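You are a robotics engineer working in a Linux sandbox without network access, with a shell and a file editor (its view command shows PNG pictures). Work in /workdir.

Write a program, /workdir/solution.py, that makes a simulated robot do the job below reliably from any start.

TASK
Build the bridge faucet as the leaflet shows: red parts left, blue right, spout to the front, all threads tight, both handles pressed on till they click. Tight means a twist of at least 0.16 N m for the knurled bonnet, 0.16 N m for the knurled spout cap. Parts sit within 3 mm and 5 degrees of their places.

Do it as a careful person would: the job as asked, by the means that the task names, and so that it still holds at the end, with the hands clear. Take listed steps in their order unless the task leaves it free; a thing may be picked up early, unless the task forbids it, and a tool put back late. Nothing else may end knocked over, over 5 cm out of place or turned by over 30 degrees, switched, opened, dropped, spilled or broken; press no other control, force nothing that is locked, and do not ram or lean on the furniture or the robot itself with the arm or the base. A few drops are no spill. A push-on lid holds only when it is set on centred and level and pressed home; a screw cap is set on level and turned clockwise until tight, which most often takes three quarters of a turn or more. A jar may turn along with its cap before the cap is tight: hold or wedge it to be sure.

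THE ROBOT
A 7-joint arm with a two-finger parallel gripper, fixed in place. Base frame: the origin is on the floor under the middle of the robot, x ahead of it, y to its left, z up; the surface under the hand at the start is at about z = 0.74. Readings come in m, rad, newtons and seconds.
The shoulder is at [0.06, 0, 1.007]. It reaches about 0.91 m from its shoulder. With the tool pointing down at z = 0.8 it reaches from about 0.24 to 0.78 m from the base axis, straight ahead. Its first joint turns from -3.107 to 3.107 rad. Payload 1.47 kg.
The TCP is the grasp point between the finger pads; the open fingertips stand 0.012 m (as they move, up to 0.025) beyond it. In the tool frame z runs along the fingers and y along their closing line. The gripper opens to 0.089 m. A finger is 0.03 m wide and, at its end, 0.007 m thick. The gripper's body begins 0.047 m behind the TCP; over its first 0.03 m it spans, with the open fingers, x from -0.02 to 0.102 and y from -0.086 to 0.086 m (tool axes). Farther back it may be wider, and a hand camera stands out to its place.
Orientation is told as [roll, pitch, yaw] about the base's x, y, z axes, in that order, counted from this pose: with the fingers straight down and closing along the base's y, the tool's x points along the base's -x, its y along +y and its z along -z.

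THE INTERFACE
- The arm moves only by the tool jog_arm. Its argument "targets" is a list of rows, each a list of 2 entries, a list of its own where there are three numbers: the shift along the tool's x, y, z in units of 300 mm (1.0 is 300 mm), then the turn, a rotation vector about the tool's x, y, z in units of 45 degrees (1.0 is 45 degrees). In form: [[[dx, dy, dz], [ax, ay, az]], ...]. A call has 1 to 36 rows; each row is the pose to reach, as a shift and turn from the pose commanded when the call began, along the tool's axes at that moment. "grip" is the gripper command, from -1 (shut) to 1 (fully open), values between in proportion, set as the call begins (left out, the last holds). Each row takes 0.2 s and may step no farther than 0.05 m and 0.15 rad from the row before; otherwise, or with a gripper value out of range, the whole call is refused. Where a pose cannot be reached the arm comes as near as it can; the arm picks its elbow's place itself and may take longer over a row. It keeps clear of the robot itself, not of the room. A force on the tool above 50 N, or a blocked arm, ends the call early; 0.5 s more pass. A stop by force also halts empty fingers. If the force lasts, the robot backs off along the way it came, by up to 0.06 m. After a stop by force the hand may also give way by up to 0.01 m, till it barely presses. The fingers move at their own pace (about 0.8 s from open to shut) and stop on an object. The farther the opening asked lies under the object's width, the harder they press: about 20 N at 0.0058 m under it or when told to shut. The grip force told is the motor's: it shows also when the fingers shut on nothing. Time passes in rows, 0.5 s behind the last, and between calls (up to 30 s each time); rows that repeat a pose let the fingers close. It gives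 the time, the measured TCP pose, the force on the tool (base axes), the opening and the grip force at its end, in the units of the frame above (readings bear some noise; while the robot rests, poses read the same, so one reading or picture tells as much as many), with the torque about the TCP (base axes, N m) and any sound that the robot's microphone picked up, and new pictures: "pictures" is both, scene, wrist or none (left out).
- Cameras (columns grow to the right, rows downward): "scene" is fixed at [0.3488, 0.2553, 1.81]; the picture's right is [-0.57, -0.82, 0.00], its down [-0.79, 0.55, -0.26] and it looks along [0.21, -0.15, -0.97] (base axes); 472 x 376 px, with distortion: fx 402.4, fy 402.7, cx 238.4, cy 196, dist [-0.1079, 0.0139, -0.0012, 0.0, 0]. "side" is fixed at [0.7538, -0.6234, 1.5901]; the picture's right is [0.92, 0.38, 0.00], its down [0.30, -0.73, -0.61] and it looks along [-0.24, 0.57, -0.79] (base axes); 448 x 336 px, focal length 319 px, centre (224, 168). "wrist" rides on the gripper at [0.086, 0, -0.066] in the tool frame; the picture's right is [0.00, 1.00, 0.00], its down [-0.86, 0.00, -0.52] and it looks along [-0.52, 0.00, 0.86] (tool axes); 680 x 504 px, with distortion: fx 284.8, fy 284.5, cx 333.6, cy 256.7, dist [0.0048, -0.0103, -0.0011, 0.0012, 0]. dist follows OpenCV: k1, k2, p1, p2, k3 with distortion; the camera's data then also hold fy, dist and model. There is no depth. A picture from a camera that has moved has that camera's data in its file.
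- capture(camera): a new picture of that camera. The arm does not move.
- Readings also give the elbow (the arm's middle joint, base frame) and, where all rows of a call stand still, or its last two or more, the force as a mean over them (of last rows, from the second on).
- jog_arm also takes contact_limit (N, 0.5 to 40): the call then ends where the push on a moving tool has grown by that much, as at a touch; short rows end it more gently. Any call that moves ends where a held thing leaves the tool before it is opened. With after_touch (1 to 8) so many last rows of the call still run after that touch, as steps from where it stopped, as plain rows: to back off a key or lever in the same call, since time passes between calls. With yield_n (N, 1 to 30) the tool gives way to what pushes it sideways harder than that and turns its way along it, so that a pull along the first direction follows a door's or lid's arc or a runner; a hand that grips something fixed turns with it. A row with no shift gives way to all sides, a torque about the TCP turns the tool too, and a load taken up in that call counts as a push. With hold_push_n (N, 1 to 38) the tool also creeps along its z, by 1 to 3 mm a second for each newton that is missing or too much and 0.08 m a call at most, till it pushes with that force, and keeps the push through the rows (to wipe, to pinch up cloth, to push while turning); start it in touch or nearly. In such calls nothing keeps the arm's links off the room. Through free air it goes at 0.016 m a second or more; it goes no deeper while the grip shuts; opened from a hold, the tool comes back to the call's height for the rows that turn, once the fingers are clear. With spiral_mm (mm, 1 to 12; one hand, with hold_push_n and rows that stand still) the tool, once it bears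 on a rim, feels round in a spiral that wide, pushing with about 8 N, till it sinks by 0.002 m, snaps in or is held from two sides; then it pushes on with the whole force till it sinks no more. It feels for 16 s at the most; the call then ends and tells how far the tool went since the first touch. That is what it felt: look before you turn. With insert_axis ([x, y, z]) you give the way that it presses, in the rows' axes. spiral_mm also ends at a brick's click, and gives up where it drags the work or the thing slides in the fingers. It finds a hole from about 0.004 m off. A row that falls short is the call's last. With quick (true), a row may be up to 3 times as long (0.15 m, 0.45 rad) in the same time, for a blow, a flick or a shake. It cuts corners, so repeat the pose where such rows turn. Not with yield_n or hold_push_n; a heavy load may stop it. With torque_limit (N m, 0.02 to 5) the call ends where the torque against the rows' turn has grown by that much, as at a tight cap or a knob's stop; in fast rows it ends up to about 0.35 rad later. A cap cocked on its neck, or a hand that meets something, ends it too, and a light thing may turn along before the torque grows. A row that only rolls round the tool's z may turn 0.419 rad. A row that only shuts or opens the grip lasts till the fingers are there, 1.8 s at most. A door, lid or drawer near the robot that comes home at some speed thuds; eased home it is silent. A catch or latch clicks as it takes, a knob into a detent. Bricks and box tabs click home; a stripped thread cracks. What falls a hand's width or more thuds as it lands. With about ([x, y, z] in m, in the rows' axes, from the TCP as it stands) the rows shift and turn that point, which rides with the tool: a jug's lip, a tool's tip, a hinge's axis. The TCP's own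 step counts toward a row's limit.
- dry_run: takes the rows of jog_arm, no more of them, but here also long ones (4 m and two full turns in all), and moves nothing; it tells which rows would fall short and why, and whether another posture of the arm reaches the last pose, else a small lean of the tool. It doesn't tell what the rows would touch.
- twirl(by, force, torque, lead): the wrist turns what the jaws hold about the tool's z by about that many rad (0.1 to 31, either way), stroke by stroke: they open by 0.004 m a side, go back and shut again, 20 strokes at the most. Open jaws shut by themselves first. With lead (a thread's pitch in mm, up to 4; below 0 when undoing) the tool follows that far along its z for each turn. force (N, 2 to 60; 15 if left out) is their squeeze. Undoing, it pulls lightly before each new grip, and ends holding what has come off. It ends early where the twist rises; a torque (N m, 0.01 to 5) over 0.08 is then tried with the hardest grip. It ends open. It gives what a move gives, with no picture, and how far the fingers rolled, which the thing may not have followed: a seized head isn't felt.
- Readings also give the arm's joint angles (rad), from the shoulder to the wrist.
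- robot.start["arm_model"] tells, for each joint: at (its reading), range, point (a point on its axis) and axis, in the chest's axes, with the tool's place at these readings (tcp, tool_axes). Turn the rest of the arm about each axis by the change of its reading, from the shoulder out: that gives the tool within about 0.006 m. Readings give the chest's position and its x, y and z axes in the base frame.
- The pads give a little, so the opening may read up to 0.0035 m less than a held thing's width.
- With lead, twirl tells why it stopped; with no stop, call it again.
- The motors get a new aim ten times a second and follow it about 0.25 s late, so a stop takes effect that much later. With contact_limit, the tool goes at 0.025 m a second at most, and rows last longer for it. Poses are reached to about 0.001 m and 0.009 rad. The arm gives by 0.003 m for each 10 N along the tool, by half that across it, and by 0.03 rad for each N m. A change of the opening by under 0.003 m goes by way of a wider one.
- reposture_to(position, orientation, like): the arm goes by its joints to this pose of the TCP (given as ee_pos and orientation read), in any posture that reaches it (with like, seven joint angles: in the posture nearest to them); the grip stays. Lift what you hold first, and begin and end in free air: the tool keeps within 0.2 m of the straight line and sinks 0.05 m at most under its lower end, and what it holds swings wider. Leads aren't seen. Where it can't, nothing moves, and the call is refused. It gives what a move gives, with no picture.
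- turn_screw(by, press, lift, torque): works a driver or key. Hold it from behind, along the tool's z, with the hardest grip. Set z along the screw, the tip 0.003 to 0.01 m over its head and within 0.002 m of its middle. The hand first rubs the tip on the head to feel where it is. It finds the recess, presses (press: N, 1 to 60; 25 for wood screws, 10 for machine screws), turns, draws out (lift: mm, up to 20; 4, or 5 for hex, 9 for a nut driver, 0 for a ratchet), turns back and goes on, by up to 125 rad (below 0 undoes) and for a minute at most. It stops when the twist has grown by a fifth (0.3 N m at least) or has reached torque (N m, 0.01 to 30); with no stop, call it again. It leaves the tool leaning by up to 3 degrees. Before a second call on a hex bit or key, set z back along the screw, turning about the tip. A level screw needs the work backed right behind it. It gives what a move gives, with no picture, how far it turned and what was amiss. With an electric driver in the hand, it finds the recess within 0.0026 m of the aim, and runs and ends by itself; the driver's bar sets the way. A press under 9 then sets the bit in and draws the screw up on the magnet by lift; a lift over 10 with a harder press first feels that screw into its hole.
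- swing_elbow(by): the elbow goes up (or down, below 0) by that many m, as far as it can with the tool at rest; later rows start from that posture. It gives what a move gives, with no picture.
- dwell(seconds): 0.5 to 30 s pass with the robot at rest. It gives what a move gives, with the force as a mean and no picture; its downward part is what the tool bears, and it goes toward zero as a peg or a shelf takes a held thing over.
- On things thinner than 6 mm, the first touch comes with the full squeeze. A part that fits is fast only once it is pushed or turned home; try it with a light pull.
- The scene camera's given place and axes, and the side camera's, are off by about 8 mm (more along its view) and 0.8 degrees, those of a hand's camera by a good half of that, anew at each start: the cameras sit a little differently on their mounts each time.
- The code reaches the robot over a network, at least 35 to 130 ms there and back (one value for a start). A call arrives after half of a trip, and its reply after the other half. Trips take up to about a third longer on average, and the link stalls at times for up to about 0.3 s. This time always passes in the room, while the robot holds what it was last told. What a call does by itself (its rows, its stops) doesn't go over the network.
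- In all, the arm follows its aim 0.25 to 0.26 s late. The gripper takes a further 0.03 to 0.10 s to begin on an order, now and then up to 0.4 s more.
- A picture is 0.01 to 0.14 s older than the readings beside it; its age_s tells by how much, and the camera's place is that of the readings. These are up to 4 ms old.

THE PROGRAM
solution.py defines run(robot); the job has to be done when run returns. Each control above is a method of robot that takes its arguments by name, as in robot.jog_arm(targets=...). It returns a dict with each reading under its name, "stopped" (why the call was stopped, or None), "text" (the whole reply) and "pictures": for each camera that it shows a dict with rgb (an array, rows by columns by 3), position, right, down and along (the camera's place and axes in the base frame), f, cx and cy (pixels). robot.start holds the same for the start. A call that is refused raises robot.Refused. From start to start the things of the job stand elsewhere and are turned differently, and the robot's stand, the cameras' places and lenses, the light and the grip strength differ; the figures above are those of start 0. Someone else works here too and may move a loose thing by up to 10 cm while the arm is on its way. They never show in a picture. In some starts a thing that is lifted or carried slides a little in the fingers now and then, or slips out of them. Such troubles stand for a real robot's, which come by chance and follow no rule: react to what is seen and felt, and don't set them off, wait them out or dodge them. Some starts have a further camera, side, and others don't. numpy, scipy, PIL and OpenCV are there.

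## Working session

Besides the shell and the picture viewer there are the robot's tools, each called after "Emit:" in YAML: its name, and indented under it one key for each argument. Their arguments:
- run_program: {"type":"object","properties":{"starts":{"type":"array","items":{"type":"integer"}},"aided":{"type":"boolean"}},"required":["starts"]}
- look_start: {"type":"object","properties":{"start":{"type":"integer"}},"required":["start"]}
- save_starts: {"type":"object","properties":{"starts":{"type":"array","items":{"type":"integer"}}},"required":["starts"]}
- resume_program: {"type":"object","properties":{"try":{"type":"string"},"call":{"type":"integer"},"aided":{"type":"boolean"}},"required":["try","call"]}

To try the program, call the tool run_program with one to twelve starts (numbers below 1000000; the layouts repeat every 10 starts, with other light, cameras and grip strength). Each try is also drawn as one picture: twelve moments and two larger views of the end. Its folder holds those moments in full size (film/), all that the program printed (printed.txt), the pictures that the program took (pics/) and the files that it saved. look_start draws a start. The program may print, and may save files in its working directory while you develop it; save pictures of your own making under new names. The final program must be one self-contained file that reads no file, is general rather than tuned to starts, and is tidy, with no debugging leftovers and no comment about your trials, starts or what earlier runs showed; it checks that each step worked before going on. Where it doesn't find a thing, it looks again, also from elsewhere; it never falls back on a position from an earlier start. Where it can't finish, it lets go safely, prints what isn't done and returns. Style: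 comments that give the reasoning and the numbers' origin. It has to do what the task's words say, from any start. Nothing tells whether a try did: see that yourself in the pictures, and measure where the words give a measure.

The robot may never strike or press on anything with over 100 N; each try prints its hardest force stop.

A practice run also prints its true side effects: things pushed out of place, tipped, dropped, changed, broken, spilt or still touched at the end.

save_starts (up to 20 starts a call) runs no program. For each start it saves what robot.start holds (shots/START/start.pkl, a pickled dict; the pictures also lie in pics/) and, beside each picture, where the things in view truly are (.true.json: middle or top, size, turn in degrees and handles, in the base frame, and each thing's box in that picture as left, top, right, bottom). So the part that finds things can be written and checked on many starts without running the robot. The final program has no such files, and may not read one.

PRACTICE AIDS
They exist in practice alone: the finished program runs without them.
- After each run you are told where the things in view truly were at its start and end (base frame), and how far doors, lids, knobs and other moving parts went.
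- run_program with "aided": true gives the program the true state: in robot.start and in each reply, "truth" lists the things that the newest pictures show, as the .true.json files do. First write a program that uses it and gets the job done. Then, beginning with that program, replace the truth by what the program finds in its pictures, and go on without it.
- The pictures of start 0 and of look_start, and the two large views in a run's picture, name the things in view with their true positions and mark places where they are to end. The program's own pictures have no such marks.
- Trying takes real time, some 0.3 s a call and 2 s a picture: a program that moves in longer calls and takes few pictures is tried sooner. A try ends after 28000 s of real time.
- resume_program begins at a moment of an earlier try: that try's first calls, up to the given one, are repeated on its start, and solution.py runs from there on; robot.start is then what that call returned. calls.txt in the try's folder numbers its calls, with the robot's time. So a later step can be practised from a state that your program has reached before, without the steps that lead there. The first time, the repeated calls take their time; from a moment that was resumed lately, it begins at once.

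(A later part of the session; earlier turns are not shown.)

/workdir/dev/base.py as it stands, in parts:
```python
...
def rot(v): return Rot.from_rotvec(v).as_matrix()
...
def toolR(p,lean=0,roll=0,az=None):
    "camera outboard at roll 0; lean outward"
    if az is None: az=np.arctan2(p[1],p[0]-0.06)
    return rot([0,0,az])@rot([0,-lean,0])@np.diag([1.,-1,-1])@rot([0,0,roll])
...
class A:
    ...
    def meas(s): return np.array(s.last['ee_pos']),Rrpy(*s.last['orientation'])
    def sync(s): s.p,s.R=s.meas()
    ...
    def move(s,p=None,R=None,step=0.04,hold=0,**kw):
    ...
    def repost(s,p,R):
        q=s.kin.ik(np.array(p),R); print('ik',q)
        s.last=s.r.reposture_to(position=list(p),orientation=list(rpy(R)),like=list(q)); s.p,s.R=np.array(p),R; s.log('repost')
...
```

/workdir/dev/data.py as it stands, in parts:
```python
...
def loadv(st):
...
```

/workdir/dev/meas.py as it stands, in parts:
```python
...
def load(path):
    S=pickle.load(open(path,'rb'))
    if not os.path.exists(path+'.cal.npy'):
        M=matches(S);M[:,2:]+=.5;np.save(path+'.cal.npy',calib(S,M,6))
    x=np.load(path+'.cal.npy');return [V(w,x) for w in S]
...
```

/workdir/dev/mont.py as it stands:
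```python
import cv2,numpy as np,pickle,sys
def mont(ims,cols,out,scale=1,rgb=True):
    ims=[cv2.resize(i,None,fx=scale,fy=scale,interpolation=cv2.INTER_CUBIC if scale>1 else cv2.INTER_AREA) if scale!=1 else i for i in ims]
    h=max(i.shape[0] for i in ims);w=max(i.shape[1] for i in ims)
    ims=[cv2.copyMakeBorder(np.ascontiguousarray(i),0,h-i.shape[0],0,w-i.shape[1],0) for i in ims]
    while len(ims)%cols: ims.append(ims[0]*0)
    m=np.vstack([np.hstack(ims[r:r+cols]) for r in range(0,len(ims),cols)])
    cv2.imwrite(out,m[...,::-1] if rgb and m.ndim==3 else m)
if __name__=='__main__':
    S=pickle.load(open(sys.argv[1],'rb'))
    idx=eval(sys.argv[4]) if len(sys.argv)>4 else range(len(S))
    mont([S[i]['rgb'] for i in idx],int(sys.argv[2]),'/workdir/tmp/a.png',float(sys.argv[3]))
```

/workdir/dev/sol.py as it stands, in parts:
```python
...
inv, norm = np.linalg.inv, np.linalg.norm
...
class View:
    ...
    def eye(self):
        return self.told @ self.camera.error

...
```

```bash
cd /workdir && cat src/2_vision.py
```

```text
# ---------------------------------------------------------------- pictures

def ramp(value, low, high):
    return np.clip((value - low) / (high - low), 0, 1)


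def chroma(rgb):
    """log(R/G) and log(G/B), which hardly change with brightness; the 8 tames dark noise."""
    logs = np.log(rgb.astype(np.float32) + 8)
    return logs[..., :2] - logs[..., 1:]


def sample(image, pixels):
    return cv2.remap(image, pixels.astype(np.float32), None, cv2.INTER_LINEAR,
                     borderMode=cv2.BORDER_REPLICATE)


@dataclass
class Camera:
    """What is learnt about the wrist camera at this start."""
    mount: np.ndarray           # its told pose in the tool frame
    error: np.ndarray           # its true pose in the frame of the told one
    wood: np.ndarray            # chroma of the table; other colours are counted from it


class View:
    """A wrist picture, taken at rest."""

    def __init__(self, picture, camera, width):
        self.rgb, self.camera, self.width = picture["rgb"], camera, width
        self.told = shift(picture["position"])
        axes = np.column_stack([picture["right"], picture["down"], picture["along"]])
        self.told[:3, :3] = Rotation.from_matrix(axes).as_matrix()
        self.focal = np.array([picture["f"], picture.get("fy", picture["f"])])
        self.centre = np.array([picture["cx"], picture["cy"]]) - 0.5     # as array indices
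        self.dist = np.array(picture.get("dist", np.zeros(5)), float)
        self.size = np.array(self.rgb.shape[1::-1])

    @property
    def eye(self):
        return self.told @ self.camera.error

    @property
    def tool(self):
        return self.told @ inv(self.camera.mount)

    def project(self, points):
        eye = self.eye
        local = (points - eye[:3, 3]) @ eye[:3, :3]
        depth = np.maximum(local[..., 2], 0.005)
        x, y = local[..., 0] / depth, local[..., 1] / depth
        k1, k2, p1, p2, k3 = self.dist
        r2 = np.minimum(x * x + y * y, 3)       # the polynomial holds only up to the picture's corners
        gain = 1 + r2 * (k1 + r2 * (k2 + r2 * k3)) + np.clip(2 * p1 * y + 2 * p2 * x, -0.1, 0.1)
        return np.stack([x * gain + p2 * r2, y * gain + p1 * r2], -1) * self.focal + self.centre

    def rays(self, pixels):
        """Unit rays in the camera's frame."""
        flat = cv2.undistortPoints(((pixels - self.centre) / self.focal)[:, None], np.eye(3), self.dist)
        return unit(np.c_[flat[:, 0], np.ones(len(flat))])

    def paint(self, mask, pieces, pose):
        for piece in pieces:
            pixels = self.project(place(pose, piece)).round().astype(np.int32)
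            cv2.fillConvexPoly(mask, cv2.convexHull(pixels), 1)

    def unhidden(self, behind_hand=True, others=()):
        """1 where neither the hand, nor the other parts, nor the picture's border hide things."""
        hidden = np.ones(self.rgb.shape[:2], np.uint8)
        hidden[1:-1, 1:-1] = 0
        self.paint(hidden, PALM[:1] + (finger_boxes(self.width) if behind_hand else []), self.tool)
        for part in others:
            self.paint(hidden, part.shape.pieces, part.pose)
        return 1 - cv2.dilate(hidden, np.ones((7, 7))).astype(np.float32)

    @cached_property
    def colours(self):
        """How much each pixel looks like each material, from 0 to 1.

        Counted from the wood's chroma, brass lies near (0.05, 0.4), red (0.8, -0.1), blue
        (-0.45, -0.7), the boards (-0.29, -0.26) and white (-0.15, -0.15). Shade and glare
        move wood along the line b = 1.3 a. The ramps lie midway between these clusters.
        """
        rgb = cv2.GaussianBlur(self.rgb.astype(np.float32), (0, 0), 0.6)
        a, b = np.moveaxis(chroma(rgb) - self.camera.wood, -1, 0)
        yellow = b - 1.3 * a
        # White has no colour of its own: it has far more blue light than its surroundings.
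        around = cv2.medianBlur(np.ascontiguousarray(self.rgb[..., 2]), 71)
        bright = np.log((rgb[..., 2] + 8) / (around.astype(np.float32) + 8))
        return {
            "brass": ramp(yellow, 0.1, 0.26) * ramp(b, -0.16, -0.04),
            "red": ramp(a - np.maximum(b, 0), 0.15, 0.4),
            "blue": ramp(-b, 0.36, 0.52),
            "white": ramp(bright, 0.08, 0.3) * ramp(-b, 0.02, 0.1) * ramp(b, -0.36, -0.28),
            "board": ramp(-a, 0.2, 0.25) * ramp(b, -0.42, -0.34) * ramp(-b, 0.14, 0.2),
            "wood": ramp(a, -0.1, -0.05) * ramp(-abs(yellow), -0.2, -0.12),
        }

    @cached_property
    def contrast(self):
        """Channels in which edges are sought; colour counts more than light, which shadows share."""
        r, g, b = np.moveaxis(self.rgb.astype(np.float32), -1, 0)
        return np.dstack([(r + g + b) / 3, 2.5 * (r - g), 2.5 * (g - b)])

    @cached_property
    def features(self):
        grey = cv2.cvtColor(self.rgb, cv2.COLOR_RGB2GRAY)
        sift = cv2.SIFT_create(2500, contrastThreshold=0.01)
        points, descriptors = sift.detectAndCompute(grey, self.unhidden().astype(np.uint8))
        # SIFT doubles the picture first, which puts its points a quarter pixel too far.
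        return self.rays(np.array([point.pt for point in points]) - 0.25), descriptors


def calibrate(views):
    """The camera's mounting error, at which the rays to a feature seen in two views meet,
    and those features' places."""
    pairs, rays = [], []
    for i, j in itertools.combinations(range(len(views)), 2):
        (rays_i, marks_i), (rays_j, marks_j) = views[i].features, views[j].features
        for best, second in cv2.BFMatcher().knnMatch(marks_i, marks_j, k=2):
            if best.distance < 0.7 * second.distance:
                pairs.append((i, j))
                rays.append((rays_i[best.queryIdx], rays_j[best.trainIdx]))
    if len(pairs) < 200:
        raise Trouble("too few features to calibrate the camera")
    pairs, rays = np.array(pairs), np.array(rays)
    told = np.array([view.told for view in views])

    def meet(error, chosen):
        eyes = (told @ shift(error[:3]) @ turn(error[3:]))[pairs[chosen]]
        first, second = np.einsum("nkij,nkj->kni", eyes[..., :3, :3], rays[chosen])
        base, across = eyes[:, 1, :3, 3] - eyes[:, 0, :3, 3], np.cross(first, second)
        sine = norm(across, axis=1) + 1e-9
        depths = [(np.cross(base, ray) * across).sum(1) / sine ** 2 for ray in (second, first)]
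        miss = (base * across).sum(1) / sine / np.hypot(*depths) * views[0].focal[0]
        sound = (sine > 0.15) & (np.minimum(*depths) > 0.1) & (np.maximum(*depths) < 1)
        return miss, eyes[:, 0, :3, 3] + first * depths[0][:, None], sound

    error = np.zeros(6)
    for gate in (16, 3, 0.8):       # px; false matches drop out as the estimate sharpens
        miss, _, sound = meet(error, slice(None))
        chosen = sound & (abs(miss) < gate)
        error = least_squares(lambda guess: meet(guess, chosen)[0], error,
                              loss="cauchy", f_scale=gate / 4, x_scale=0.01).x
    return shift(error[:3]) @ turn(error[3:]), meet(error, chosen)[1]


# ---------------------------------------------------------------- fitting outlines

def trace(pixels, points, gap):
    """Evenly spaced points on the convex hull of a projected point set, with outward normals."""
    order = cv2.convexHull(pixels.astype(np.float32), returnPoints=False)[:, 0]
    order = np.append(order, order[0])
    sides = np.diff(pixels[order], axis=0)
    lengths = norm(sides, axis=1) + 1e-9
    ends = np.cumsum(lengths)
    along = np.arange(0, ends[-1], gap)
    side = np.searchsorted(ends, along)
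    share = ((ends[side] - along) / lengths[side])[:, None]
    return (points[order[side]] * share + points[order[side + 1]] * (1 - share),
            sides[side, ::-1] * (1, -1) / lengths[side, None], pixels[order])


def outline(shape, pose, view):
    """Points on the silhouette and on the mouths that face the camera, their normals in the
    picture, and which of them are on the silhouette."""
    points = place(pose, shape.points)
    pixels = view.project(points).clip(-50, view.size + 50)
    corner, span = pixels.min(0) - 3, np.ptp(pixels, axis=0) + 7
    gap = max(1.5, span.max() / 60)
    cuts = np.cumsum([len(piece) for piece in shape.pieces])[:-1]
    traced = [trace(*piece, gap) for piece in zip(np.split(pixels, cuts), np.split(points, cuts))]
    mask = np.zeros((span[::-1] * 3).astype(int), np.uint8)       # thirds of a pixel
    for _, _, hull in traced:
        cv2.fillConvexPoly(mask, ((hull - corner) * 3).round().astype(np.int32), 1)
    points, normals = (np.vstack([piece[k] for piece in traced]) for k in (0, 1))
    outside = sample(mask, ((view.project(points) + 0.7 * normals - corner) * 3)[None])[0] == 0
    points, normals = points[outside], normals[outside]
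    count = len(points)
    for radius, height, side in shape.mouths:
        ring = place(pose, lathe([(radius, height)]))
        if side * unit(view.eye[:3, 3] - ring.mean(0)) @ pose[:3, 2] > 0.35:
            more, more_normals, _ = trace(view.project(ring), ring, gap)
            points, normals = np.vstack([points, more]), np.vstack([normals, more_normals])
    return points, normals, np.arange(len(points)) < count


ANY_WAY = (1, 1, 1, 1, 1, 1)        # how freely a fit may shift and turn along x, y, z
STANDING = (1, 1, 0, 0, 0, 1)


class Fitter:
    """Fits a part's outline to a few views."""

    def __init__(self, part, views, others=(), held=False):
        self.shape, self.views = part.shape, views
        self.own = [view.colours[part.colour] for view in views]
        self.inside = self.own
        if part.shape is CARTRIDGE:     # its stem is brass
            self.inside = [np.maximum(own, view.colours["brass"]) for own, view in zip(self.own, views)]
        self.unhidden = [view.unhidden(not held, others) for view in views]

    def edges(self, pose, index, reach):
        """For the visible outline points: how far out along the normal the best edge within
        reach (px) lies and how strong it is; and the share of the outline that is visible."""
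        view = self.views[index]
        points, normals, outer = outline(self.shape, pose, view)
        if not len(points):
            return None
        pixels = view.project(points)
        seen = sample(self.unhidden[index], pixels[None])[0] > 0.9
        if seen.sum() < 8:
            return None
        points, normals, outer, pixels = points[seen], normals[seen], outer[seen], pixels[seen]
        steps = np.arange(-reach - 3, reach + 3.1, 0.25)
        across = pixels[:, None] + normals[:, None] * steps[:, None]
        profile = sample(view.contrast, across)
        # A step is a quarter pixel: the change over 1.5 px, against the brightness there ...
        change = norm(profile[:, 15:-9] - profile[:, 9:-15], axis=2) / (profile[..., 0].mean(1)[:, None] + 30)
        # ... and the part's colour in the 3 px inside less that in the 3 px outside.
        total = np.cumsum(sample(self.inside[index], across), axis=1)
        drop = (total[:, 11:-13] + total[:, 12:-12] - total[:, :-24] - total[:, 23:-1]) / 11
        strength = np.tanh(change) + 0.6 * drop * outer[:, None]
        return points, normals, steps[12:-12][strength.argmax(1)], strength.max(1), seen.mean()

    def refine(self, pose, reaches=(10, 8, 5, 4, 3, 2), freedom=ANY_WAY, frame=np.eye(4)):
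        """Robust Gauss-Newton steps that move the outline onto the edges. Freedom is told
        along the axes of frame; a unit step is 1 mm or 0.04 rad."""
        axes = frame[:3, :3].T
        scale = np.array(freedom) * np.repeat([MM, 0.04], 3)
        for reach in reaches:
            pivot, rows, misses, weights = place(pose, self.shape.middle), [], [], []
            for index, view in enumerate(self.views):
                found = self.edges(pose, index, reach)
                if found:
                    points, normals, miss, strength, _ = found
                    moves = np.concatenate([np.broadcast_to(axes[:, None], (3, *points.shape)),
                                            np.cross(axes[:, None], points - pivot)]) * scale[:, None, None]
                    rows.append(((view.project(points + moves) - view.project(points)) * normals).sum(2).T)
                    misses.append(miss)
                    weights.append(ramp(strength, 0.08, 0.4))
            if not rows:
                break
            rows, misses, weights = np.vstack(rows), np.concatenate(misses), np.concatenate(weights)
            step = np.zeros(6)
            for spread in (reach, reach / 2, reach / 4, reach / 4, reach / 4):
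                weighted = rows.T * weights / (1 + ((misses - rows @ step) / spread) ** 2)
                step = np.linalg.solve(weighted @ rows + 0.2 * reach * np.eye(6), weighted @ misses)
            step = step * scale
            pose = shift(step[:3] @ axes) @ turn(step[3:] @ axes, pivot) @ pose
        return pose

    def score(self, pose):
        """The share of the outline that lies on the best edge within 5 px (a quarter does by
        chance), less if the inside has the wrong colour or little of the part is seen."""
        hits, colour, seen = 0, 0, 0
        for index, view in enumerate(self.views):
            found = self.edges(pose, index, 5)
            if found:
                points, normals, miss, strength, share = found
                hits += share * np.mean(ramp(-abs(miss), -1.75, -0.75) * (strength > 0.12))
                inner = view.project(points)[:, None] - normals[:, None] * np.array([-2, 2, 4])[:, None]
                colour += share * sample(self.own[index], inner).max(1).mean()
                seen += share
        if not seen:
            return 0
        return hits / max(seen, 0.6 * min(len(self.views), 2)) * ramp(colour / seen, 0.05, 0.25)

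    def best(self, guesses, freedom=ANY_WAY):
        """The best score and pose that the guesses lead to."""
        rough = [self.refine(pose, (10, 7, 5), freedom) for pose in guesses]
        rough.sort(key=self.score, reverse=True)
        fine = [self.refine(pose, (5, 4, 3, 3, 2, 2), freedom) for pose in rough[:3]]
        return max(((self.score(pose), pose) for pose in fine), key=lambda pair: pair[0])


def guesses_at(shape, middle):
    """The ways a small part may lie with its middle there."""
    for tilt in shape.rests:
        if tilt % 180:      # a tipped handle lies on two arms, hence the 45 degrees
            turns = [turn(Z * heading * DEG) @ turn(Y * tilt * DEG) @ turn(Z * 45 * DEG)
                     for heading in range(0, 360, 30 if shape is CARTRIDGE else 45)]
        else:
            turns = [turn(Z * heading * DEG) @ turn(Y * tilt * DEG)
                     for heading in ((0, 30, 60) if shape.period else (0,))]
        for turned in turns:
            yield shift(middle) @ turned @ shift(-shape.middle)


# ---------------------------------------------------------------- searching the table

class Grid:
    """Cells over the table: all that the arm can reach in front of it, and a rim beyond."""

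    def __init__(self, cell):
        self.cell, self.corner = cell, np.array([0.1, -0.95])
        self.shape = (round(1.0 / cell), round(1.9 / cell))
        self.xy = np.moveaxis(np.indices(self.shape), 0, -1) * cell + self.corner

    def level(self, height):
        return np.dstack([self.xy, np.full(self.shape, height)])

    def index(self, points):
        cells = ((points[..., :2] - self.corner) / self.cell).round().astype(int)
        return tuple(np.moveaxis(cells.clip(0, np.array(self.shape) - 1), -1, 0))

    def polygon(self, points):
        """The footprint of a convex point set, for OpenCV's drawing."""
        return cv2.convexHull(np.column_stack(self.index(points)[::-1]).astype(np.int32))


COARSE, FINE = Grid(5 * MM), Grid(2 * MM)


class Search:
    """Finds where all views agree on a colour."""

    def __init__(self, views, table, allowed):
        self.views, self.table, self.allowed = views, table, allowed
        self.levels = np.arange(0.005, 0.15, 0.01)
        self.pixels = [[view.project(COARSE.level(table + z)).astype(np.float32) for z in self.levels]
                       for view in views]

    def volume(self, colour, others, levels):
        """Mean of the colour over the views that see a cell; one view alone counts half."""
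        total, count = np.zeros((2, levels, *COARSE.shape), np.float32)
        for view, pixels in zip(self.views, self.pixels):
            unhidden = view.unhidden(others=others)
            image = np.dstack([cv2.blur(view.colours[colour], (3, 3)) * unhidden, unhidden])
            for level in range(levels):
                seen = sample(image, pixels[level])
                total[level] += seen[..., 0]
                count[level] += seen[..., 1]
        return total / np.maximum(count, 2) * self.allowed

    def spots(self, part, others):
        """Likely middles of a small part, best first."""
        volume = np.array([cv2.GaussianBlur(level ** 2, (0, 0), 1.6)
                           for level in self.volume(part.colour, others, 5)])
        peaks = np.argwhere((volume == maximum_filter(volume, (9, 7, 7))) & (volume > 0.04))
        peaks = sorted(peaks, key=lambda peak: -volume[tuple(peak)])[:6]
        return [np.append(COARSE.xy[i, j], self.table + self.levels[k]) for k, i, j in peaks]

    def sweeps(self, part, others):
        """Likely poses of a long part: where its spine, lying in any way, meets most colour."""
        volume = self.volume(part.colour, others, len(self.levels)) ** 2
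        found = []
        for tilt, heading in itertools.product(part.shape.rests, range(0, 360, 5)):
            turned = turn(Z * heading * DEG) @ turn(Y * tilt * DEG)
            for support in (0,) if part.shape is BODY else (0, BOARD):
                pose = shift(Z * (support - place(turned, part.shape.points)[:, 2].min())) @ turned
                match = sum(np.roll(volume[abs(self.levels - point[2]).argmin()],
                                    -(point[:2] / COARSE.cell).round().astype(int), (0, 1))
                            for point in place(pose, part.shape.spine))
                cell = np.unravel_index(match.argmax(), match.shape)
                found.append((match.max(), shift(np.append(COARSE.xy[cell], self.table)) @ pose))
        return [pose for _, pose in sorted(found, key=lambda pair: -pair[0])[:4]]

    def find(self, part, others):
        """The best score and pose of the part, not counting what the other parts explain."""
        if len(part.shape.spine) > 1:
            return Fitter(part, self.views, others).best(self.sweeps(part, others),
                                                         STANDING if part.shape is BODY else ANY_WAY)
        best = (0, None)
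        for spot in self.spots(part, others):
            seeing = [view for view in self.views if sample(view.unhidden(), view.project(spot)[None, None]) > 0.9]
            seeing.sort(key=lambda view: norm(view.eye[:3, 3] - spot))
            found = Fitter(part, seeing[:3], others).best(guesses_at(part.shape, spot))
            print('    spot', part.name, spot.round(3), round(found[0], 2))
            best = max(best, found, key=lambda pair: pair[0])
        return best
BOARD = 14 * MM
```

```bash
cd /workdir && cat dev/base.py dev/data.py tmp/t.py solution.py
```

```text
import numpy as np, pickle, os, sys, time
from scipy.spatial.transform import Rotation as Rot
R0=np.diag([-1.,1,-1])
def Rrpy(r,p,y): return Rot.from_euler('xyz',[r,p,y]).as_matrix()@R0
def rpy(R): return Rot.from_matrix(R@R0).as_euler('xyz')
def rot(v): return Rot.from_rotvec(v).as_matrix()
def unit(v): v=np.asarray(v,float); return v/np.linalg.norm(v)
SH=np.array([0.06,0,1.007])
def toolR(p,lean=0,roll=0,az=None):
    "camera outboard at roll 0; lean outward"
    if az is None: az=np.arctan2(p[1],p[0]-0.06)
    return rot([0,0,az])@rot([0,-lean,0])@np.diag([1.,-1,-1])@rot([0,0,roll])
class Kin:
    def __init__(s,start):
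        m=start['arm_model']; c=np.array(start['chest position'])
        s.q0=np.array(m['at']); s.pt=np.array(m['point'])+c; s.ax=np.array(m['axis']); s.lim=np.array(m['range'])
        s.p0=np.array(m['tcp'])+c; s.R0=np.array(m['tool_axes']).T
    def fk(s,q):
        R=np.eye(3);t=np.zeros(3);P=[];A=[]
        Rs=Rot.from_rotvec(s.ax*(q-s.q0)[:,None]).as_matrix()
        for i in range(7):
            P.append(R@s.pt[i]+t);A.append(R@s.ax[i])
            t=t+R@(s.pt[i]-Rs[i]@s.pt[i]);R=R@Rs[i]
        return R@s.p0+t,R@s.R0,np.array(P),np.array(A)
    def ik(s,p,R,q=None):
        if q is None:
            az=np.arctan2(p[1],p[0]-0.06); q=np.array([az,0,0,1.8,0,1.3,0.])
            _,Rq,_,_=s.fk(q); x=Rq.T@R[:,0]; q[6]=np.arctan2(x[1],x[0])
        W=np.array([1,1,.3,1,1,1,1.])
        for it in range(100):
            pq,Rq,P,A=s.fk(q)
            e=np.r_[p-pq,0.3*Rot.from_matrix(R@Rq.T).as_rotvec()]
            if np.linalg.norm(e)<1e-4: return q
            J=np.vstack([np.cross(A,pq-P).T,0.3*A.T])*W
            dq=W*(J.T@np.linalg.solve(J@J.T+1e-4*np.eye(6),e))
            q=np.clip(q+dq*min(1,0.3/np.abs(dq).max()),s.lim[:,0]+.03,s.lim[:,1]-.03)
        return None
class A:
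    def __init__(s,robot):
        s.r=robot; s.last=robot.start; s.sync(); s.kin=Kin(robot.start); s.shots=[]
        w=robot.start['pictures'].get('wrist') or robot.capture(camera='wrist')['pictures']['wrist']
        s.cR=s.R.T@np.array([w['right'],w['down'],w['along']]).T; s.cp=s.R.T@(w['position']-s.p)
    def meas(s): return np.array(s.last['ee_pos']),Rrpy(*s.last['orientation'])
    def sync(s): s.p,s.R=s.meas()
    def log(s,tag=''):
        p,R=s.meas(); l=s.last
        print(tag,l['time_s'],p,'err',((p-s.p)*1e3).round(1),(Rot.from_matrix(R@s.R.T).as_rotvec()*1e3).round(0),'F',l['wrist_force'],l['wrist_torque'],'w',l['width'],l['gripper_force'],'q',np.round(l['joint angles'],2),l['stopped'],{k:v for k,v in l.items() if k not in ('stopped','text','time_s','ee_pos','orientation','wrist_force','wrist_torque','width','gripper_force','joint angles','elbow','chest position','chest axes','truth','pictures','arm_model',"joints allow a turn about the tool's z of")})
    def move(s,p=None,R=None,step=0.04,hold=0,**kw):
        p=s.p if p is None else np.array(p,float); R=s.R if R is None else R
        rv=Rot.from_matrix(s.R.T@R).as_rotvec(); d=s.R.T@(p-s.p)
        n=int(max(1,np.ceil(np.linalg.norm(d)/step),np.ceil(np.linalg.norm(rv)/0.14)))
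        rows=[[list(d*k/n/0.3),list(rv*k/n/(np.pi/4))] for k in range(1,n+1)]
        s.last=s.r.jog_arm(targets=rows+[rows[-1]]*hold,**kw)
        s.p,s.R=p,R
        s.log('move')
        if s.last['stopped']: s.sync()
        return s.last
    def repost(s,p,R):
        q=s.kin.ik(np.array(p),R); print('ik',q)
        s.last=s.r.reposture_to(position=list(p),orientation=list(rpy(R)),like=list(q)); s.p,s.R=np.array(p),R; s.log('repost')
    def snap(s,tag=''):
        s.move()
        r=s.r.capture(camera='wrist'); w=r['pictures']['wrist']; w['tag']=tag; w['tool']=s.meas(); w['truth']=r.get('truth'); w['q']=s.last['joint angles']; w['width']=s.last['width']
        s.shots.append(w); pickle.dump(s.shots,open('shots.pkl','wb'))
    def look(s,target,dist,R,px=(0,-0.15)):
        d=R@s.cR@unit([px[0],px[1],1]); p=np.array(target)-d*dist-R@s.cp
        return p,R
import sys,pickle,time,os; sys.path.insert(0,'/workdir/dev')
os.environ['OMP_NUM_THREADS']='1';os.environ['OPENBLAS_NUM_THREADS']='1'
from sol import *
from mont import mont
np.set_printoptions(suppress=True,linewidth=200)
MOUNT=shift([.0863,0,-.066]);MOUNT[:3,:3]=np.array([[0,1,0],[-.856,0,-.517],[-.517,0,.856]]).T
STARTS=[10,1,2,3,4,5,6,7,8,9,11,15]
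def loadv(st):
    path=f'/workdir/runs/006_start{st}/shots.pkl';S=pickle.load(open(path,'rb'));x=np.load(path+'.cal.npy')
    cam=Camera(MOUNT,shift(x[:3])@turn(x[3:]),np.median(chroma(S[0]['rgb'][:300]).reshape(-1,2),0))
    V=[View(s,cam,s['width']) for s in S]
    T={}
    for v,s in zip(V,S):
        v.tag=s['tag']
        for t in s['truth']: T[(t['name'],round(t['centre'][0],2),round(t['centre'][1],1))]=t
    return V,list(T.values())
def mkparts(): return [Part('faucet body on its granite slab',BODY,'brass'),Part('swan neck spout',SPOUT,'brass'),Part('hot handle',HANDLE,'red'),Part('cold handle',HANDLE,'blue'),Part('red cartridge',CARTRIDGE,'red'),Part('blue cartridge',CARTRIDGE,'blue'),Part('knurled bonnet',BONNET,'brass'),Part('knurled bonnet',BONNET,'brass'),Part('knurled spout cap',CAP,'brass'),Part('porcelain collar',COLLAR,'white')]
def boxmid(shape,pose):
    P=np.vstack([shape.points,SLAB]) if shape is BODY else shape.points
    return place(pose,(P.min(0)+P.max(0))/2)
def err(part,pose,T):
    c=boxmid(part.shape,pose);t=min((t for t in T if t['name']==part.name),key=lambda t:norm(c-t['centre']))
    return ((c-t['centre'])*1e3).round(1),round(tilt_of(pose)/DEG-t['tilt'],1),round(wrap(heading_of(pose[:,0])-t['yaw']*DEG,part.shape.period)/DEG,1) if part.shape.period else 0
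def draw(v,shape,pose,size=300):
    P,n,o=outline(shape,pose,v);u=v.project(P);c=(u.min(0)+u.max(0))/2;k=size/(np.ptp(u,axis=0).max()*1.3+10)
    M=np.array([[k,0,size/2-k*c[0]],[0,k,size/2-k*c[1]]]);im=cv2.warpAffine(v.rgb,M,(size,size),flags=cv2.INTER_CUBIC)
    for q in u*k+M[:,2]: cv2.circle(im,tuple((q*16).astype(int)),14,(0,255,0),-1,cv2.LINE_AA,4)
    return im
import sys; sys.path.insert(0,'/workdir/dev')
from data import *
for st in map(int,sys.argv[1:]):
    V,T=loadv(st);t0=time.time();s=Search(V[:6],.74,COARSE.xy[...,0]<.83);known=[]
    for p in mkparts():
        sc,p.pose=s.find(p,known);known.append(p);print(st,p.name,round(sc,2),*err(p,p.pose,T),round(time.time()-t0,1))
import sys; sys.path.insert(0,'/workdir/dev')
from base import *
A.log=lambda s,t='': s.last['stopped'] and print(s.last['stopped'])
def run(robot):
    a=A(robot)
    def go(p,R):
        q=a.kin.ik(np.array(p),R)
        if q is None: return False
        try: a.last=robot.reposture_to(position=list(p),orientation=list(rpy(R)),like=list(q))
        except robot.Refused as e: print('refused',e); return False
        a.p,a.R=np.array(p),R; a.log(); return True
    for az,r,z,lean,roll in [(0,0.42,1.1,0.5,0),(-0.65,0.48,1.08,0.5,0),(-0.35,0.66,1.05,0.35,0),(0.0,0.66,1.05,0.35,0),(0.35,0.66,1.05,0.35,0),(0.65,0.48,1.08,0.5,0)]:
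        p=np.array([0.06+r*np.cos(az),r*np.sin(az),z])
        if go(p,toolR(p,lean,roll)): a.snap('survey')
        else: print('no',az,r)
    T={(t['name'],round(t['centre'][0],2),round(t['centre'][1],1)):t for s in a.shots for t in s['truth']}
    for t in sorted(T.values(),key=lambda t:-t['centre'][1]):
        if not any(k in t['name'] for k in ('cartridge','handle','porcelain','knurled','swan','faucet')): continue
        c=np.array(t['centre'])
        for roll in ((-1.6,0,1.6,2.9) if 'faucet' in t['name'] else (-1.3,1.3)):
            for lean in (0,0.2,0.4,0.6):
                R=toolR(c,lean,roll); d=R@a.cR[:,2]
                dist=(0.975+(R@a.cp)[2]-c[2])/-d[2]
                p,R=a.look(c,dist,R,(0,0))
                if max(p[0],(p+R@a.cp)[0])<0.82 and go(p,R): a.snap(t['name']); break
    print(len(a.shots))
```

View /workdir/start0/pics/000_scene.png

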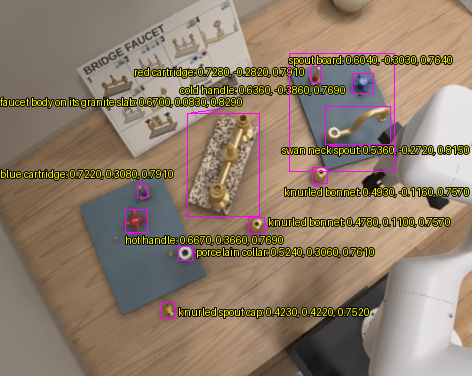

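View /workdir/start0/pics/000_side.png

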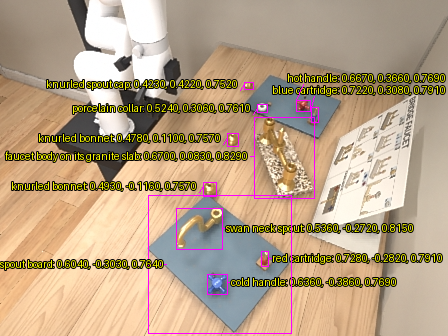

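```bash
cd /workdir && ls runs shots shots/0 shots/0/pics && python3 -c "
import json,glob
for s in range(10):
    T={}
    for f in glob.glob(f'shots/{s}/pics/*.true.json'):
        d=json.load(open(f))
        for t in (d if isinstance(d,list) else d.get('things',d)):
            T[(t['name'],tuple(t['centre']))]=t
    print(s,'; '.join(f\"{t['name'].split()[-1] if 'cart' not in t['name'] and 'handle' not in t['name'] else t['name'][:6]} {t['centre'][0]:.2f},{t['centre'][1]:.2f}\"+(f\" y{t['yaw']:.0f}\" if 'slab' in t['name'] or 'neck' in t['name'] else '') for k,t in sorted(T.items()) if any(k in t['name'] for k in ('cartridge','handle','porcelain','knurled','swan','faucet'))))
"
```

```text
runs:
002_start0
003_start0
004_start0
005_start0
006_start1
006_start10
006_start11
006_start15
006_start2
006_start3
006_start4
006_start5
006_start6
006_start7
006_start8
006_start9

shots:
0
1
10
11
12
13
14
15
16
17
18
19
2
3
4
5
6
7
8
9

shots/0:
pics
start.pkl

shots/0/pics:
000_scene.json
000_scene.png
000_scene.true.json
000_side.json
000_side.png
000_side.true.json
000_wrist.json
000_wrist.png
000_wrist.true.json
0 blue c 0.72,0.31; cold h 0.64,-0.39; slab 0.67,0.08 y126; hot ha 0.67,0.37; bonnet 0.48,0.11; bonnet 0.49,-0.12; cap 0.42,0.42; collar 0.52,0.31; red ca 0.73,-0.28; spout 0.54,-0.27 y-19
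1 blue c 0.72,0.23; cold h 0.61,-0.38; slab 0.48,-0.07 y-3; hot ha 0.66,0.17; bonnet 0.55,0.42; bonnet 0.66,-0.29; cap 0.52,0.12; collar 0.64,0.29; red ca 0.71,-0.28; spout 0.52,-0.30 y-9
2 blue c 0.70,0.18; cold h 0.59,-0.47; slab 0.49,-0.14 y154; hot ha 0.77,0.03; bonnet 0.57,0.18; bonnet 0.79,-0.16; cap 0.65,0.06; collar 0.69,-0.06; red ca 0.68,-0.38; spout 0.49,-0.39 y-11
3 blue c 0.67,0.28; cold h 0.66,-0.36; slab 0.61,0.00 y-84; hot ha 0.66,0.41; bonnet 0.48,-0.31; bonnet 0.51,0.46; cap 0.74,0.17; collar 0.47,0.04; red ca 0.74,-0.30; spout 0.55,-0.30 y-15
4 blue c 0.73,0.07; cold h 0.64,-0.52; slab 0.63,-0.17 y-88; hot ha 0.75,0.16; bonnet 0.52,-0.21; bonnet 0.74,-0.22; cap 0.64,0.27; collar 0.47,-0.05; red ca 0.74,-0.42; spout 0.56,-0.45 y-6
5 blue c 0.71,0.30; cold h 0.62,-0.36; slab 0.64,-0.09 y-177; hot ha 0.65,0.10; bonnet 0.57,-0.21; bonnet 0.72,0.16; cap 0.74,0.11; collar 0.53,0.07; red ca 0.70,-0.25; spout 0.52,-0.29 y-4
6 blue c 0.71,0.27; cold h 0.66,-0.36; slab 0.48,-0.01 y-105; hot ha 0.71,0.39; bonnet 0.55,0.44; bonnet 0.67,-0.05; cap 0.50,0.25; collar 0.70,0.19; red ca 0.74,-0.25; spout 0.56,-0.32 y3
7 blue c 0.72,0.27; cold h 0.63,-0.32; slab 0.58,0.01 y-124; hot ha 0.63,0.38; bonnet 0.66,-0.19; bonnet 0.71,0.40; cap 0.80,0.27; collar 0.53,0.43; red ca 0.70,-0.24; spout 0.51,-0.29 y-2
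8 blue c 0.72,0.27; cold h 0.60,-0.38; slab 0.48,0.04 y-8; hot ha 0.71,0.33; bonnet 0.46,0.31; bonnet 0.54,-0.08; cap 0.50,0.47; collar 0.82,0.31; red ca 0.68,-0.26; spout 0.50,-0.32 y1
9 blue c 0.71,0.22; cold h 0.61,-0.41; slab 0.52,-0.13 y158; hot ha 0.72,0.30; bonnet 0.60,-0.28; bonnet 0.72,0.08; cap 0.59,0.05; collar 0.50,0.06; red ca 0.69,-0.34; spout 0.51,-0.38 y-5
```

```bash
cd /workdir && cat > tmp/chk.py <<'E'
import sys; sys.path.insert(0,'/workdir/dev')
from data import *
for st in (3,8):
    S=pickle.load(open(f'runs/006_start{st}/shots.pkl','rb'));V,T=loadv(st)
    A=np.vstack([np.c_[s['tool'][1],np.eye(3)] for s in S]);b=np.concatenate([v.told[:3,3]-s['tool'][0] for v,s in zip(V,S)])
    x=np.linalg.lstsq(A,b,rcond=None)[0];print(x*1e3,'res mm',(A@x-b).std()*1e3)
    Rs=Rotation.from_matrix([s['tool'][1].T@v.told[:3,:3] for v,s in zip(V,S)]);print(((Rs.mean().inv()*Rs).as_rotvec()*1e3).std(0))
    print(S[7]['position'],S[7]['right'])
print([t for t in T if 'spout' in t['name'] or 'faucet' in t['name'] or 'hot' in t['name']])
E
python3 tmp/chk.py
cat > dev/exp.py <<'E'
from base import *
np.set_printoptions(suppress=True,linewidth=220,precision=4)
class E(A):
    T={}
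    def see(s,cams=('scene',)):
        for c in cams:
            r=s.r.capture(camera=c)
            for n in {t['name'] for t in r['truth']}: s.T[n]=[t for t in r['truth'] if t['name']==n]
    def tr(s,name,near=None):
        L=[t for n in s.T if name in n for t in s.T[n]]
        return L[0] if near is None else min(L,key=lambda t:np.linalg.norm(np.array(t['centre'])[:2]-np.array(near)[:2]))
    def body(s,x,z):
        if not hasattr(s,'B'): s.B=s.tr('faucet body')
        t=s.B; c=np.array(t['centre']); c[2]=.74
        return c+rot([0,0,np.radians(t['yaw'])])@np.array([x,22.5,z])/1e3
    def log(s,tag=''):
        p,R=s.meas(); l=s.last
        print(tag,l['time_s'],(p*1e3-[0,0,740]).round(1),'err',((p-s.p)*1e3).round(1),(Rot.from_matrix(R@s.R.T).as_rotvec()*1e3).round(0),'F',l['wrist_force'],l['wrist_torque'],'w',l['width'],l['gripper_force'],'q7',np.round(l['joint angles'][6],2),l['stopped'] or '',{k:v for k,v in l.items() if k not in ('stopped','text','time_s','ee_pos','orientation','wrist_force','wrist_torque','width','gripper_force','joint angles','elbow','chest position','chest axes','truth','pictures','arm_model',"joints allow a turn about the tool's z of")} or '')
    def settle(s,p,R=None):
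        R=s.R if R is None else R; lg=s.log; s.log=lambda t='':None
        s.move(p,R,hold=1)
        for i in range(2):
            pm,Rm=s.meas(); s.move(s.p+p-pm,R@Rm.T@s.R,hold=1)
        s.log=lg; s.log('settled')
    def d(s,dz,**kw): return s.move(s.p+[0,0,dz],**kw)
    def pic(s,name=None,near=None):
        s.see(('wrist',))
        if name: t=s.tr(name,near); print('   ',name,(np.array(t['centre'])*1e3-[0,0,740]),t['yaw'],t['tilt'])
    def text(s): print('   TEXT',' | '.join(l for l in s.last['text'].split('\n') if not any(l.startswith(k) for k in ('time_s','ee_pos','orient','wrist_','width','gripper_f','joint','elbow','chest'))))
E
cat > solution.py <<'E'
import sys; sys.path.insert(0,'/workdir/dev')
from exp import *
def run(robot):
    a=E(robot); p=np.array([.3,0,1.1]); a.repost(p,toolR(p)); a.see(('scene','wrist'))
    for name,x in (('red cartridge',-100),('blue cartridge',100)):
        c=np.array(a.tr(name)['centre']); print(name,c); g=c+[0,0,.033]
        p=np.r_[g[:2],1.0]; a.repost(p,toolR(p,.3)); R=toolR(g)
        a.move(g+[0,0,.05],R,grip=-.2); a.settle(g,R); a.pic(name); a.move(grip=-1,hold=3); a.pic(name)
        a.d(.03,step=.01); a.move(p,toolR(p,.3)); a.pic(name)
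        t=a.body(x,118+70+8); R=toolR(t); a.repost(t+[0,0,.07],R); a.settle(t,R); print('target',t); a.pic(name)
        a.d(-.05,step=.005,contact_limit=4); a.text(); a.pic(name)
        a.move(hold=3,hold_push_n=10,spiral_mm=4); a.text(); a.sync(); a.pic(name)
        a.move(grip=-.3,hold=2); a.d(.12); a.pic(name)
E
```

```text
[ 86.46567852  -0.02169011 -66.30415984   0.18341644   1.29277101  -0.24437201] res mm 0.15433702294584642
[0.73814458 0.78322832 0.73669121]
[0.6555 0.3784 1.0413] [-0.4868 -0.8736  0.0011]
[ 86.45542645  -0.07642428 -66.57817473   0.69755358  -1.21212693  -0.51153006] res mm 0.17064758042687117
[1.95090333 1.61189404 1.04600943]
[0.6517 0.3921 1.0408] [-0.4522 -0.8919  0.0015]
[{'name': 'faucet body on its granite slab', 'centre': [0.482, 0.045, 0.829], 'size': [0.27, 0.116, 0.178], 'yaw': -8.0, 'tilt': 0, 'foot_top_z': [0.74, 0.918]}, {'name': 'swan neck spout', 'centre': [0.497, -0.32, 0.815], 'size': [0.032, 0.162, 0.126], 'yaw': 1.0, 'tilt': 2, 'foot_top_z': [0.749, 0.882]}, {'name': 'hot handle', 'centre': [0.709, 0.331, 0.769], 'size': [0.062, 0.062, 0.03], 'yaw': -133.0, 'tilt': 0, 'foot_top_z': [0.754, 0.784]}, {'name': 'knurled spout cap', 'centre': [0.496, 0.474, 0.752], 'size': [0.03, 0.03, 0.036], 'yaw': 74.0, 'tilt': 114, 'foot_top_z': [0.729, 0.775]}, {'name': 'spout board', 'centre': [0.572, -0.326, 0.764], 'size': [0.24, 0.32, 0.048], 'yaw': -89.0, 'tilt': 0, 'foot_top_z': [0.74, 0.788]}]
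```

Emit:
run_program:
  starts: [1]
  aided: true

```text
start 1: the program ran to its end; ended at 85 s after 49 calls; force stops 0; side effects: none; picture: runs/007_start1/film.png
truly, at the start (base frame, m): faucet body on its granite slab middle [0.483, -0.075, 0.829], turned -3.0 degrees; red cartridge middle [0.707, -0.282, 0.791], turned -99.0 degrees; blue cartridge middle [0.725, 0.229, 0.791], turned -87.0 degrees; porcelain collar middle [0.636, 0.29, 0.761], turned -26.0 degrees; swan neck spout middle [0.516, -0.303, 0.815], turned -9.0 degrees; knurled bonnet middle [0.546, 0.421, 0.763], turned 129.0 degrees; hot handle middle [0.662, 0.17, 0.769], turned -100.0 degrees; knurled bonnet middle [0.656, -0.289, 0.771], turned -78.0 degrees; cold handle middle [0.61, -0.382, 0.769], turned -99.0 degrees; knurled spout cap middle [0.516, 0.124, 0.758], turned -88.0 degrees; collar board middle [0.612, 0.283, 0.753], turned -87.0 degrees
truly, at the end (base frame, m): faucet body on its granite slab middle [0.483, -0.076, 0.829], turned -3.0 degrees; red cartridge middle [0.385, -0.048, 0.874], turned -80.0 degrees; blue cartridge middle [0.584, -0.059, 0.874], turned -109.0 degrees; porcelain collar middle [0.636, 0.29, 0.761], turned -26.0 degrees; swan neck spout middle [0.516, -0.303, 0.815], turned -9.0 degrees; knurled bonnet middle [0.546, 0.421, 0.763], turned 129.0 degrees; hot handle middle [0.662, 0.17, 0.769], turned -100.0 degrees; knurled bonnet middle [0.656, -0.289, 0.771], turned -78.0 degrees; cold handle middle [0.61, -0.382, 0.769], turned -99.0 degrees; knurled spout cap middle [0.516, 0.124, 0.758], turned -88.0 degrees; spout board middle [0.589, -0.323, 0.764], turned -99.0 degrees; leaflet middle [0.909, -0.13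, 0.873], turned -96.0 degrees; collar board middle [0.612, 0.283, 0.753], turned -87.0 degrees
[ 2.  5. -0.] F [-0.8, -0.5, -0.4] [0.0, -0.01, -0.02] w 0.0357 0.1 q7 0.0  
settled 51.8 [725.7 228.2  84.7] err [ 0.4 -0.5 -0.3] [-0.  3. -0.] F [0.6, -0.3, 0.3] [0.02, 0.02, 0.04] w 0.0357 0.1 q7 0.0  
    blue cartridge [725. 229.  51.] -87.0 0
move 53.8 [725.7 228.1  84.8] err [ 0.4 -0.6 -0.2] [-0.  3. -0.] F [-0.7, 0.9, -0.2] [0.02, 0.0, 0.03] w 0.0099 24.1 q7 0.0  {'mean force': [0.03, 0.11, -0.05]}
    blue cartridge [725. 228.  51.] -87.0 0
move 55.3 [725.3 229.4 113.7] err [ 0.   0.7 -1.3] [-0.  3. -0.] F [-0.4, 0.1, 0.0] [0.0, 0.03, -0.02] w 0.0099 24.0 q7 0.0  
move 56.7 [726.  231.1 256.4] err [ 1.   2.1 -3.6] [0. 5. 1.] F [0.1, 0.0, -1.0] [0.01, 0.01, 0.03] w 0.0099 23.9 q7 0.01  
    blue cartridge [735. 234. 226.] -86.0 17
ik [-0.11    0.1714 -0.      1.7189  0.0001  1.2511 -0.0001]
repost 58.3 [584.  -58.5 265.9] err [-0.  -0.7 -0.1] [ 2. -3.  1.] F [0.0, 0.7, 0.2] [-0.01, -0.02, 0.01] w 0.0099 23.5 q7 -0.0  
settled 61.5 [584.  -57.8 196.3] err [ 0.1 -0.7  0.1] [ 2. -2.  1.] F [-0.3, 0.1, 0.0] [0.01, 0.01, 0.0] w 0.0099 24.1 q7 -0.01  
target [ 0.584  -0.0578  0.936 ]
    blue cartridge [584. -58. 163.] -112.0 0
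move 63.9 [584.5 -58.2 167.7] err [ 0.6 -1.1 21.5] [-2. -4.  1.] F [-0.3, -2.2, 1.2] [-0.11, -0.04, -0.03] w 0.0099 23.9 q7 -0.0 stopped in row 8: the force on the tool changed by as much as was asked; the commanded pose now lies on the row's line, as far along as the tool got {'stopped in row 8': "the force on the tool changed by as much as was asked; the commanded pose now lies on the row's line, as far along as the tool got"}
   TEXT stopped in row 8: the force on the tool changed by as much as was asked; the commanded pose now lies on the row's line, as far along as the tool got
    blue cartridge [584. -58. 134.] -112.0 0
move 81.4 [585.4 -60.2 167.2] err [ 0.9 -2.  -0.5] [ 11. -10.   2.] F [1.5, 2.0, 7.0] [0.19, -0.16, 0.01] w 0.0099 23.8 q7 -0.02  {'mean force': [-0.29, -1.17, 7.58], 'the tool went since the first touch': [0.0009, -0.0022, -0.0004]}
   TEXT mean force: [-0.29, -1.17, 7.58] | the tool went since the first touch: [0.0009, -0.0022, -0.0004]
    blue cartridge [585. -60. 134.] -108.0 2
move 83.5 [585.7 -60.7 167.3] err [ 0.3 -0.5  0.1] [0. 0. 0.] F [-0.9, 0.3, 0.9] [-0.01, -0.02, -0.02] w 0.031 0.0 q7 -0.02  {'mean force': [-0.1, 0.15, 0.17]}
move 84.9 [584.4 -63.7 281.4] err [-1.  -3.5 -5.8] [-6. 17. -0.] F [-0.8, 0.0, 0.2] [0.01, -0.02, 0.0] w 0.031 0.1 q7 -0.02  
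    blue cartridge [584. -59. 134.] -109.0 0
```

```bash
cd /workdir && head -24 runs/007_start1/printed.txt | cut -c1-260; ls runs/007_start1/pics | grep png | tr '\n' ' '; cat dev/mont.py; cat > dev/m.py <<'E'
import sys,glob; sys.path.insert(0,'/workdir/dev')
import numpy as np
from PIL import Image
from mont import mont
# m.py run idx,idx,... [x0,y0,x1,y1] [scale] [cols]
fs=sorted(glob.glob(f'/workdir/runs/{sys.argv[1]}*/pics/*wrist.png'))
ix=[int(i) for i in sys.argv[2].split(',')]
b=[int(i) for i in sys.argv[3].split(',')] if len(sys.argv)>3 else [0,0,680,504]
mont([np.array(Image.open(fs[i]).convert('RGB'))[b[1]:b[3],b[0]:b[2]] for i in ix],int(sys.argv[5]) if len(sys.argv)>5 else 4,'/workdir/tmp/m.png',float(sys.argv[4]) if len(sys.argv)>4 else .5)
print(len(fs))
E
python3 dev/m.py 007 3,5,6,7,8,12,13,15 200,150,470,450 1.2
```

```text
ik [-0.0004 -0.7986 -0.      2.3101  0.0001  1.6299 -0.0003]
repost 3.5 [299.9  -0.3 360.2] err [-0.1 -0.3  0.2] [ 3. -3. -2.] F [0.2, 0.2, 0.0] [-0.02, 0.01, 0.0] w 0.0884 0.0 q7 -0.0  
red cartridge [ 0.707 -0.282  0.791]
ik [-0.4111  0.6021 -0.      1.2068  0.      1.0325  0.    ]
repost 6.1 [ 707.2 -282.7  259.7] err [ 0.2 -0.7 -0.3] [1. 3. 2.] F [-0.6, -0.7, -0.2] [-0.01, 0.01, 0.02] w 0.0884 0.0 q7 -0.01  
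move 7.6 [ 705.7 -283.   133.3] err [-1.3 -1.  -0.7] [ 1. -3.  2.] F [0.2, 0.2, -0.1] [0.04, 0.02, -0.01] w 0.0361 0.1 q7 -0.01  
settled 10.8 [ 707.6 -283.2   84.5] err [ 0.3 -0.2 -0.3] [ 5. -2. -1.] F [0.4, -0.1, -0.3] [-0.04, 0.01, 0.01] w 0.0361 0.0 q7 -0.0  
    red cartridge [ 707. -282.   51.] -99.0 0
move 12.7 [ 707.7 -282.9   84.4] err [ 0.4  0.1 -0.4] [ 5. -2. -1.] F [0.5, 1.2, 1.5] [0.07, -0.01, -0.02] w 0.0097 23.6 q7 -0.0  {'mean force': [0.21, 0.49, 0.15]}
    red cartridge [ 707. -282.   51.] -99.0 0
move 14.2 [ 706.6 -282.6  114.6] err [-0.7  0.4 -0.2] [-0.  2. -2.] F [0.0, -0.5, -0.9] [-0.03, 0.01, 0.01] w 0.0097 23.4 q7 -0.0  
move 15.8 [ 707.9 -282.1  259.6] err [ 0.9 -0.1 -0.4] [ 2. -1.  0.] F [-0.6, -0.2, -0.1] [0.04, -0.02, 0.01] w 0.0097 23.6 q7 -0.01  
    red cartridge [ 716. -286.  228.] -100.0 17
ik [-0.1451 -0.5112 -0.      2.4057  0.0001  1.2469 -0.0002]
repost 18.0 [383.9 -47.6 266. ] err [-0.4 -0.3  0. ] [0. 1. 0.] F [0.0, 0.3, -0.7] [-0.02, -0.01, -0.02] w 0.0097 24.2 q7 -0.0  
settled 21.4 [384.9 -47.1 195.3] err [ 0.2  0.9 -0.2] [0. 3. 1.] F [-0.6, 0.9, 1.0] [0.0, 0.01, 0.0] w 0.0097 23.9 q7 -0.0  
target [ 0.3843 -0.0473  0.936 ]
    red cartridge [384. -47. 162.] -84.0 0
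move 23.7 [385.5 -47.7 167.3] err [ 0.8  0.3 21.8] [0. 3. 1.] F [-0.1, 0.3, 0.4] [-0.02, -0.01, 0.04] w 0.0097 23.7 q7 -0.0 stopped in row 8: the force on the tool changed by as much as was asked; the commanded pose now lies on the row's line, as far along as 
   TEXT stopped in row 8: the force on the tool changed by as much as was asked; the commanded pose now lies on the row's line, as far along as the tool got
    red cartridge [384. -48. 134.] -84.0 0
move 41.0 [384.5 -46.1 167. ] err [-1.   1.6 -0.3] [-20.  -2.  15.] F [-1.1, -1.9, 7.2] [-0.15, 0.06, -0.02] w 0.0097 24.1 q7 0.01  {'mean force': [0.14, -0.5, 7.51], 'the tool went since the first touch': [-0.0007, 0.0017, -0.0005]}
   TEXT mean force: [0.14, -0.5, 7.51] | the tool went since the first touch: [-0.0007, 0.0017, -0.0005]
    red cartridge [384. -47. 134.] -79.0 2
000_scene.png 000_side.png 000_wrist.png 002_scene.png 003_wrist.png 010_wrist.png 012_wrist.png 016_wrist.png 022_wrist.png 024_wrist.png 027_wrist.png 030_wrist.png 037_wrist.png 040_wrist.png 043_wrist.png 049_wrist.png 051_wrist.png 054_wrist.png 057_wrist.png import cv2,numpy as np,pickle,sys
def mont(ims,cols,out,scale=1,rgb=True):
    ims=[cv2.resize(i,None,fx=scale,fy=scale,interpolation=cv2.INTER_CUBIC if scale>1 else cv2.INTER_AREA) if scale!=1 else i for i in ims]
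    h=max(i.shape[0] for i in ims);w=max(i.shape[1] for i in ims)
    ims=[cv2.copyMakeBorder(np.ascontiguousarray(i),0,h-i.shape[0],0,w-i.shape[1],0) for i in ims]
    while len(ims)%cols: ims.append(ims[0]*0)
    m=np.vstack([np.hstack(ims[r:r+cols]) for r in range(0,len(ims),cols)])
    cv2.imwrite(out,m[...,::-1] if rgb and m.ndim==3 else m)
if __name__=='__main__':
    S=pickle.load(open(sys.argv[1],'rb'))
    idx=eval(sys.argv[4]) if len(sys.argv)>4 else range(len(S))
    mont([S[i]['rgb'] for i in idx],int(sys.argv[2]),'/workdir/tmp/a.png',float(sys.argv[3]))
16
```

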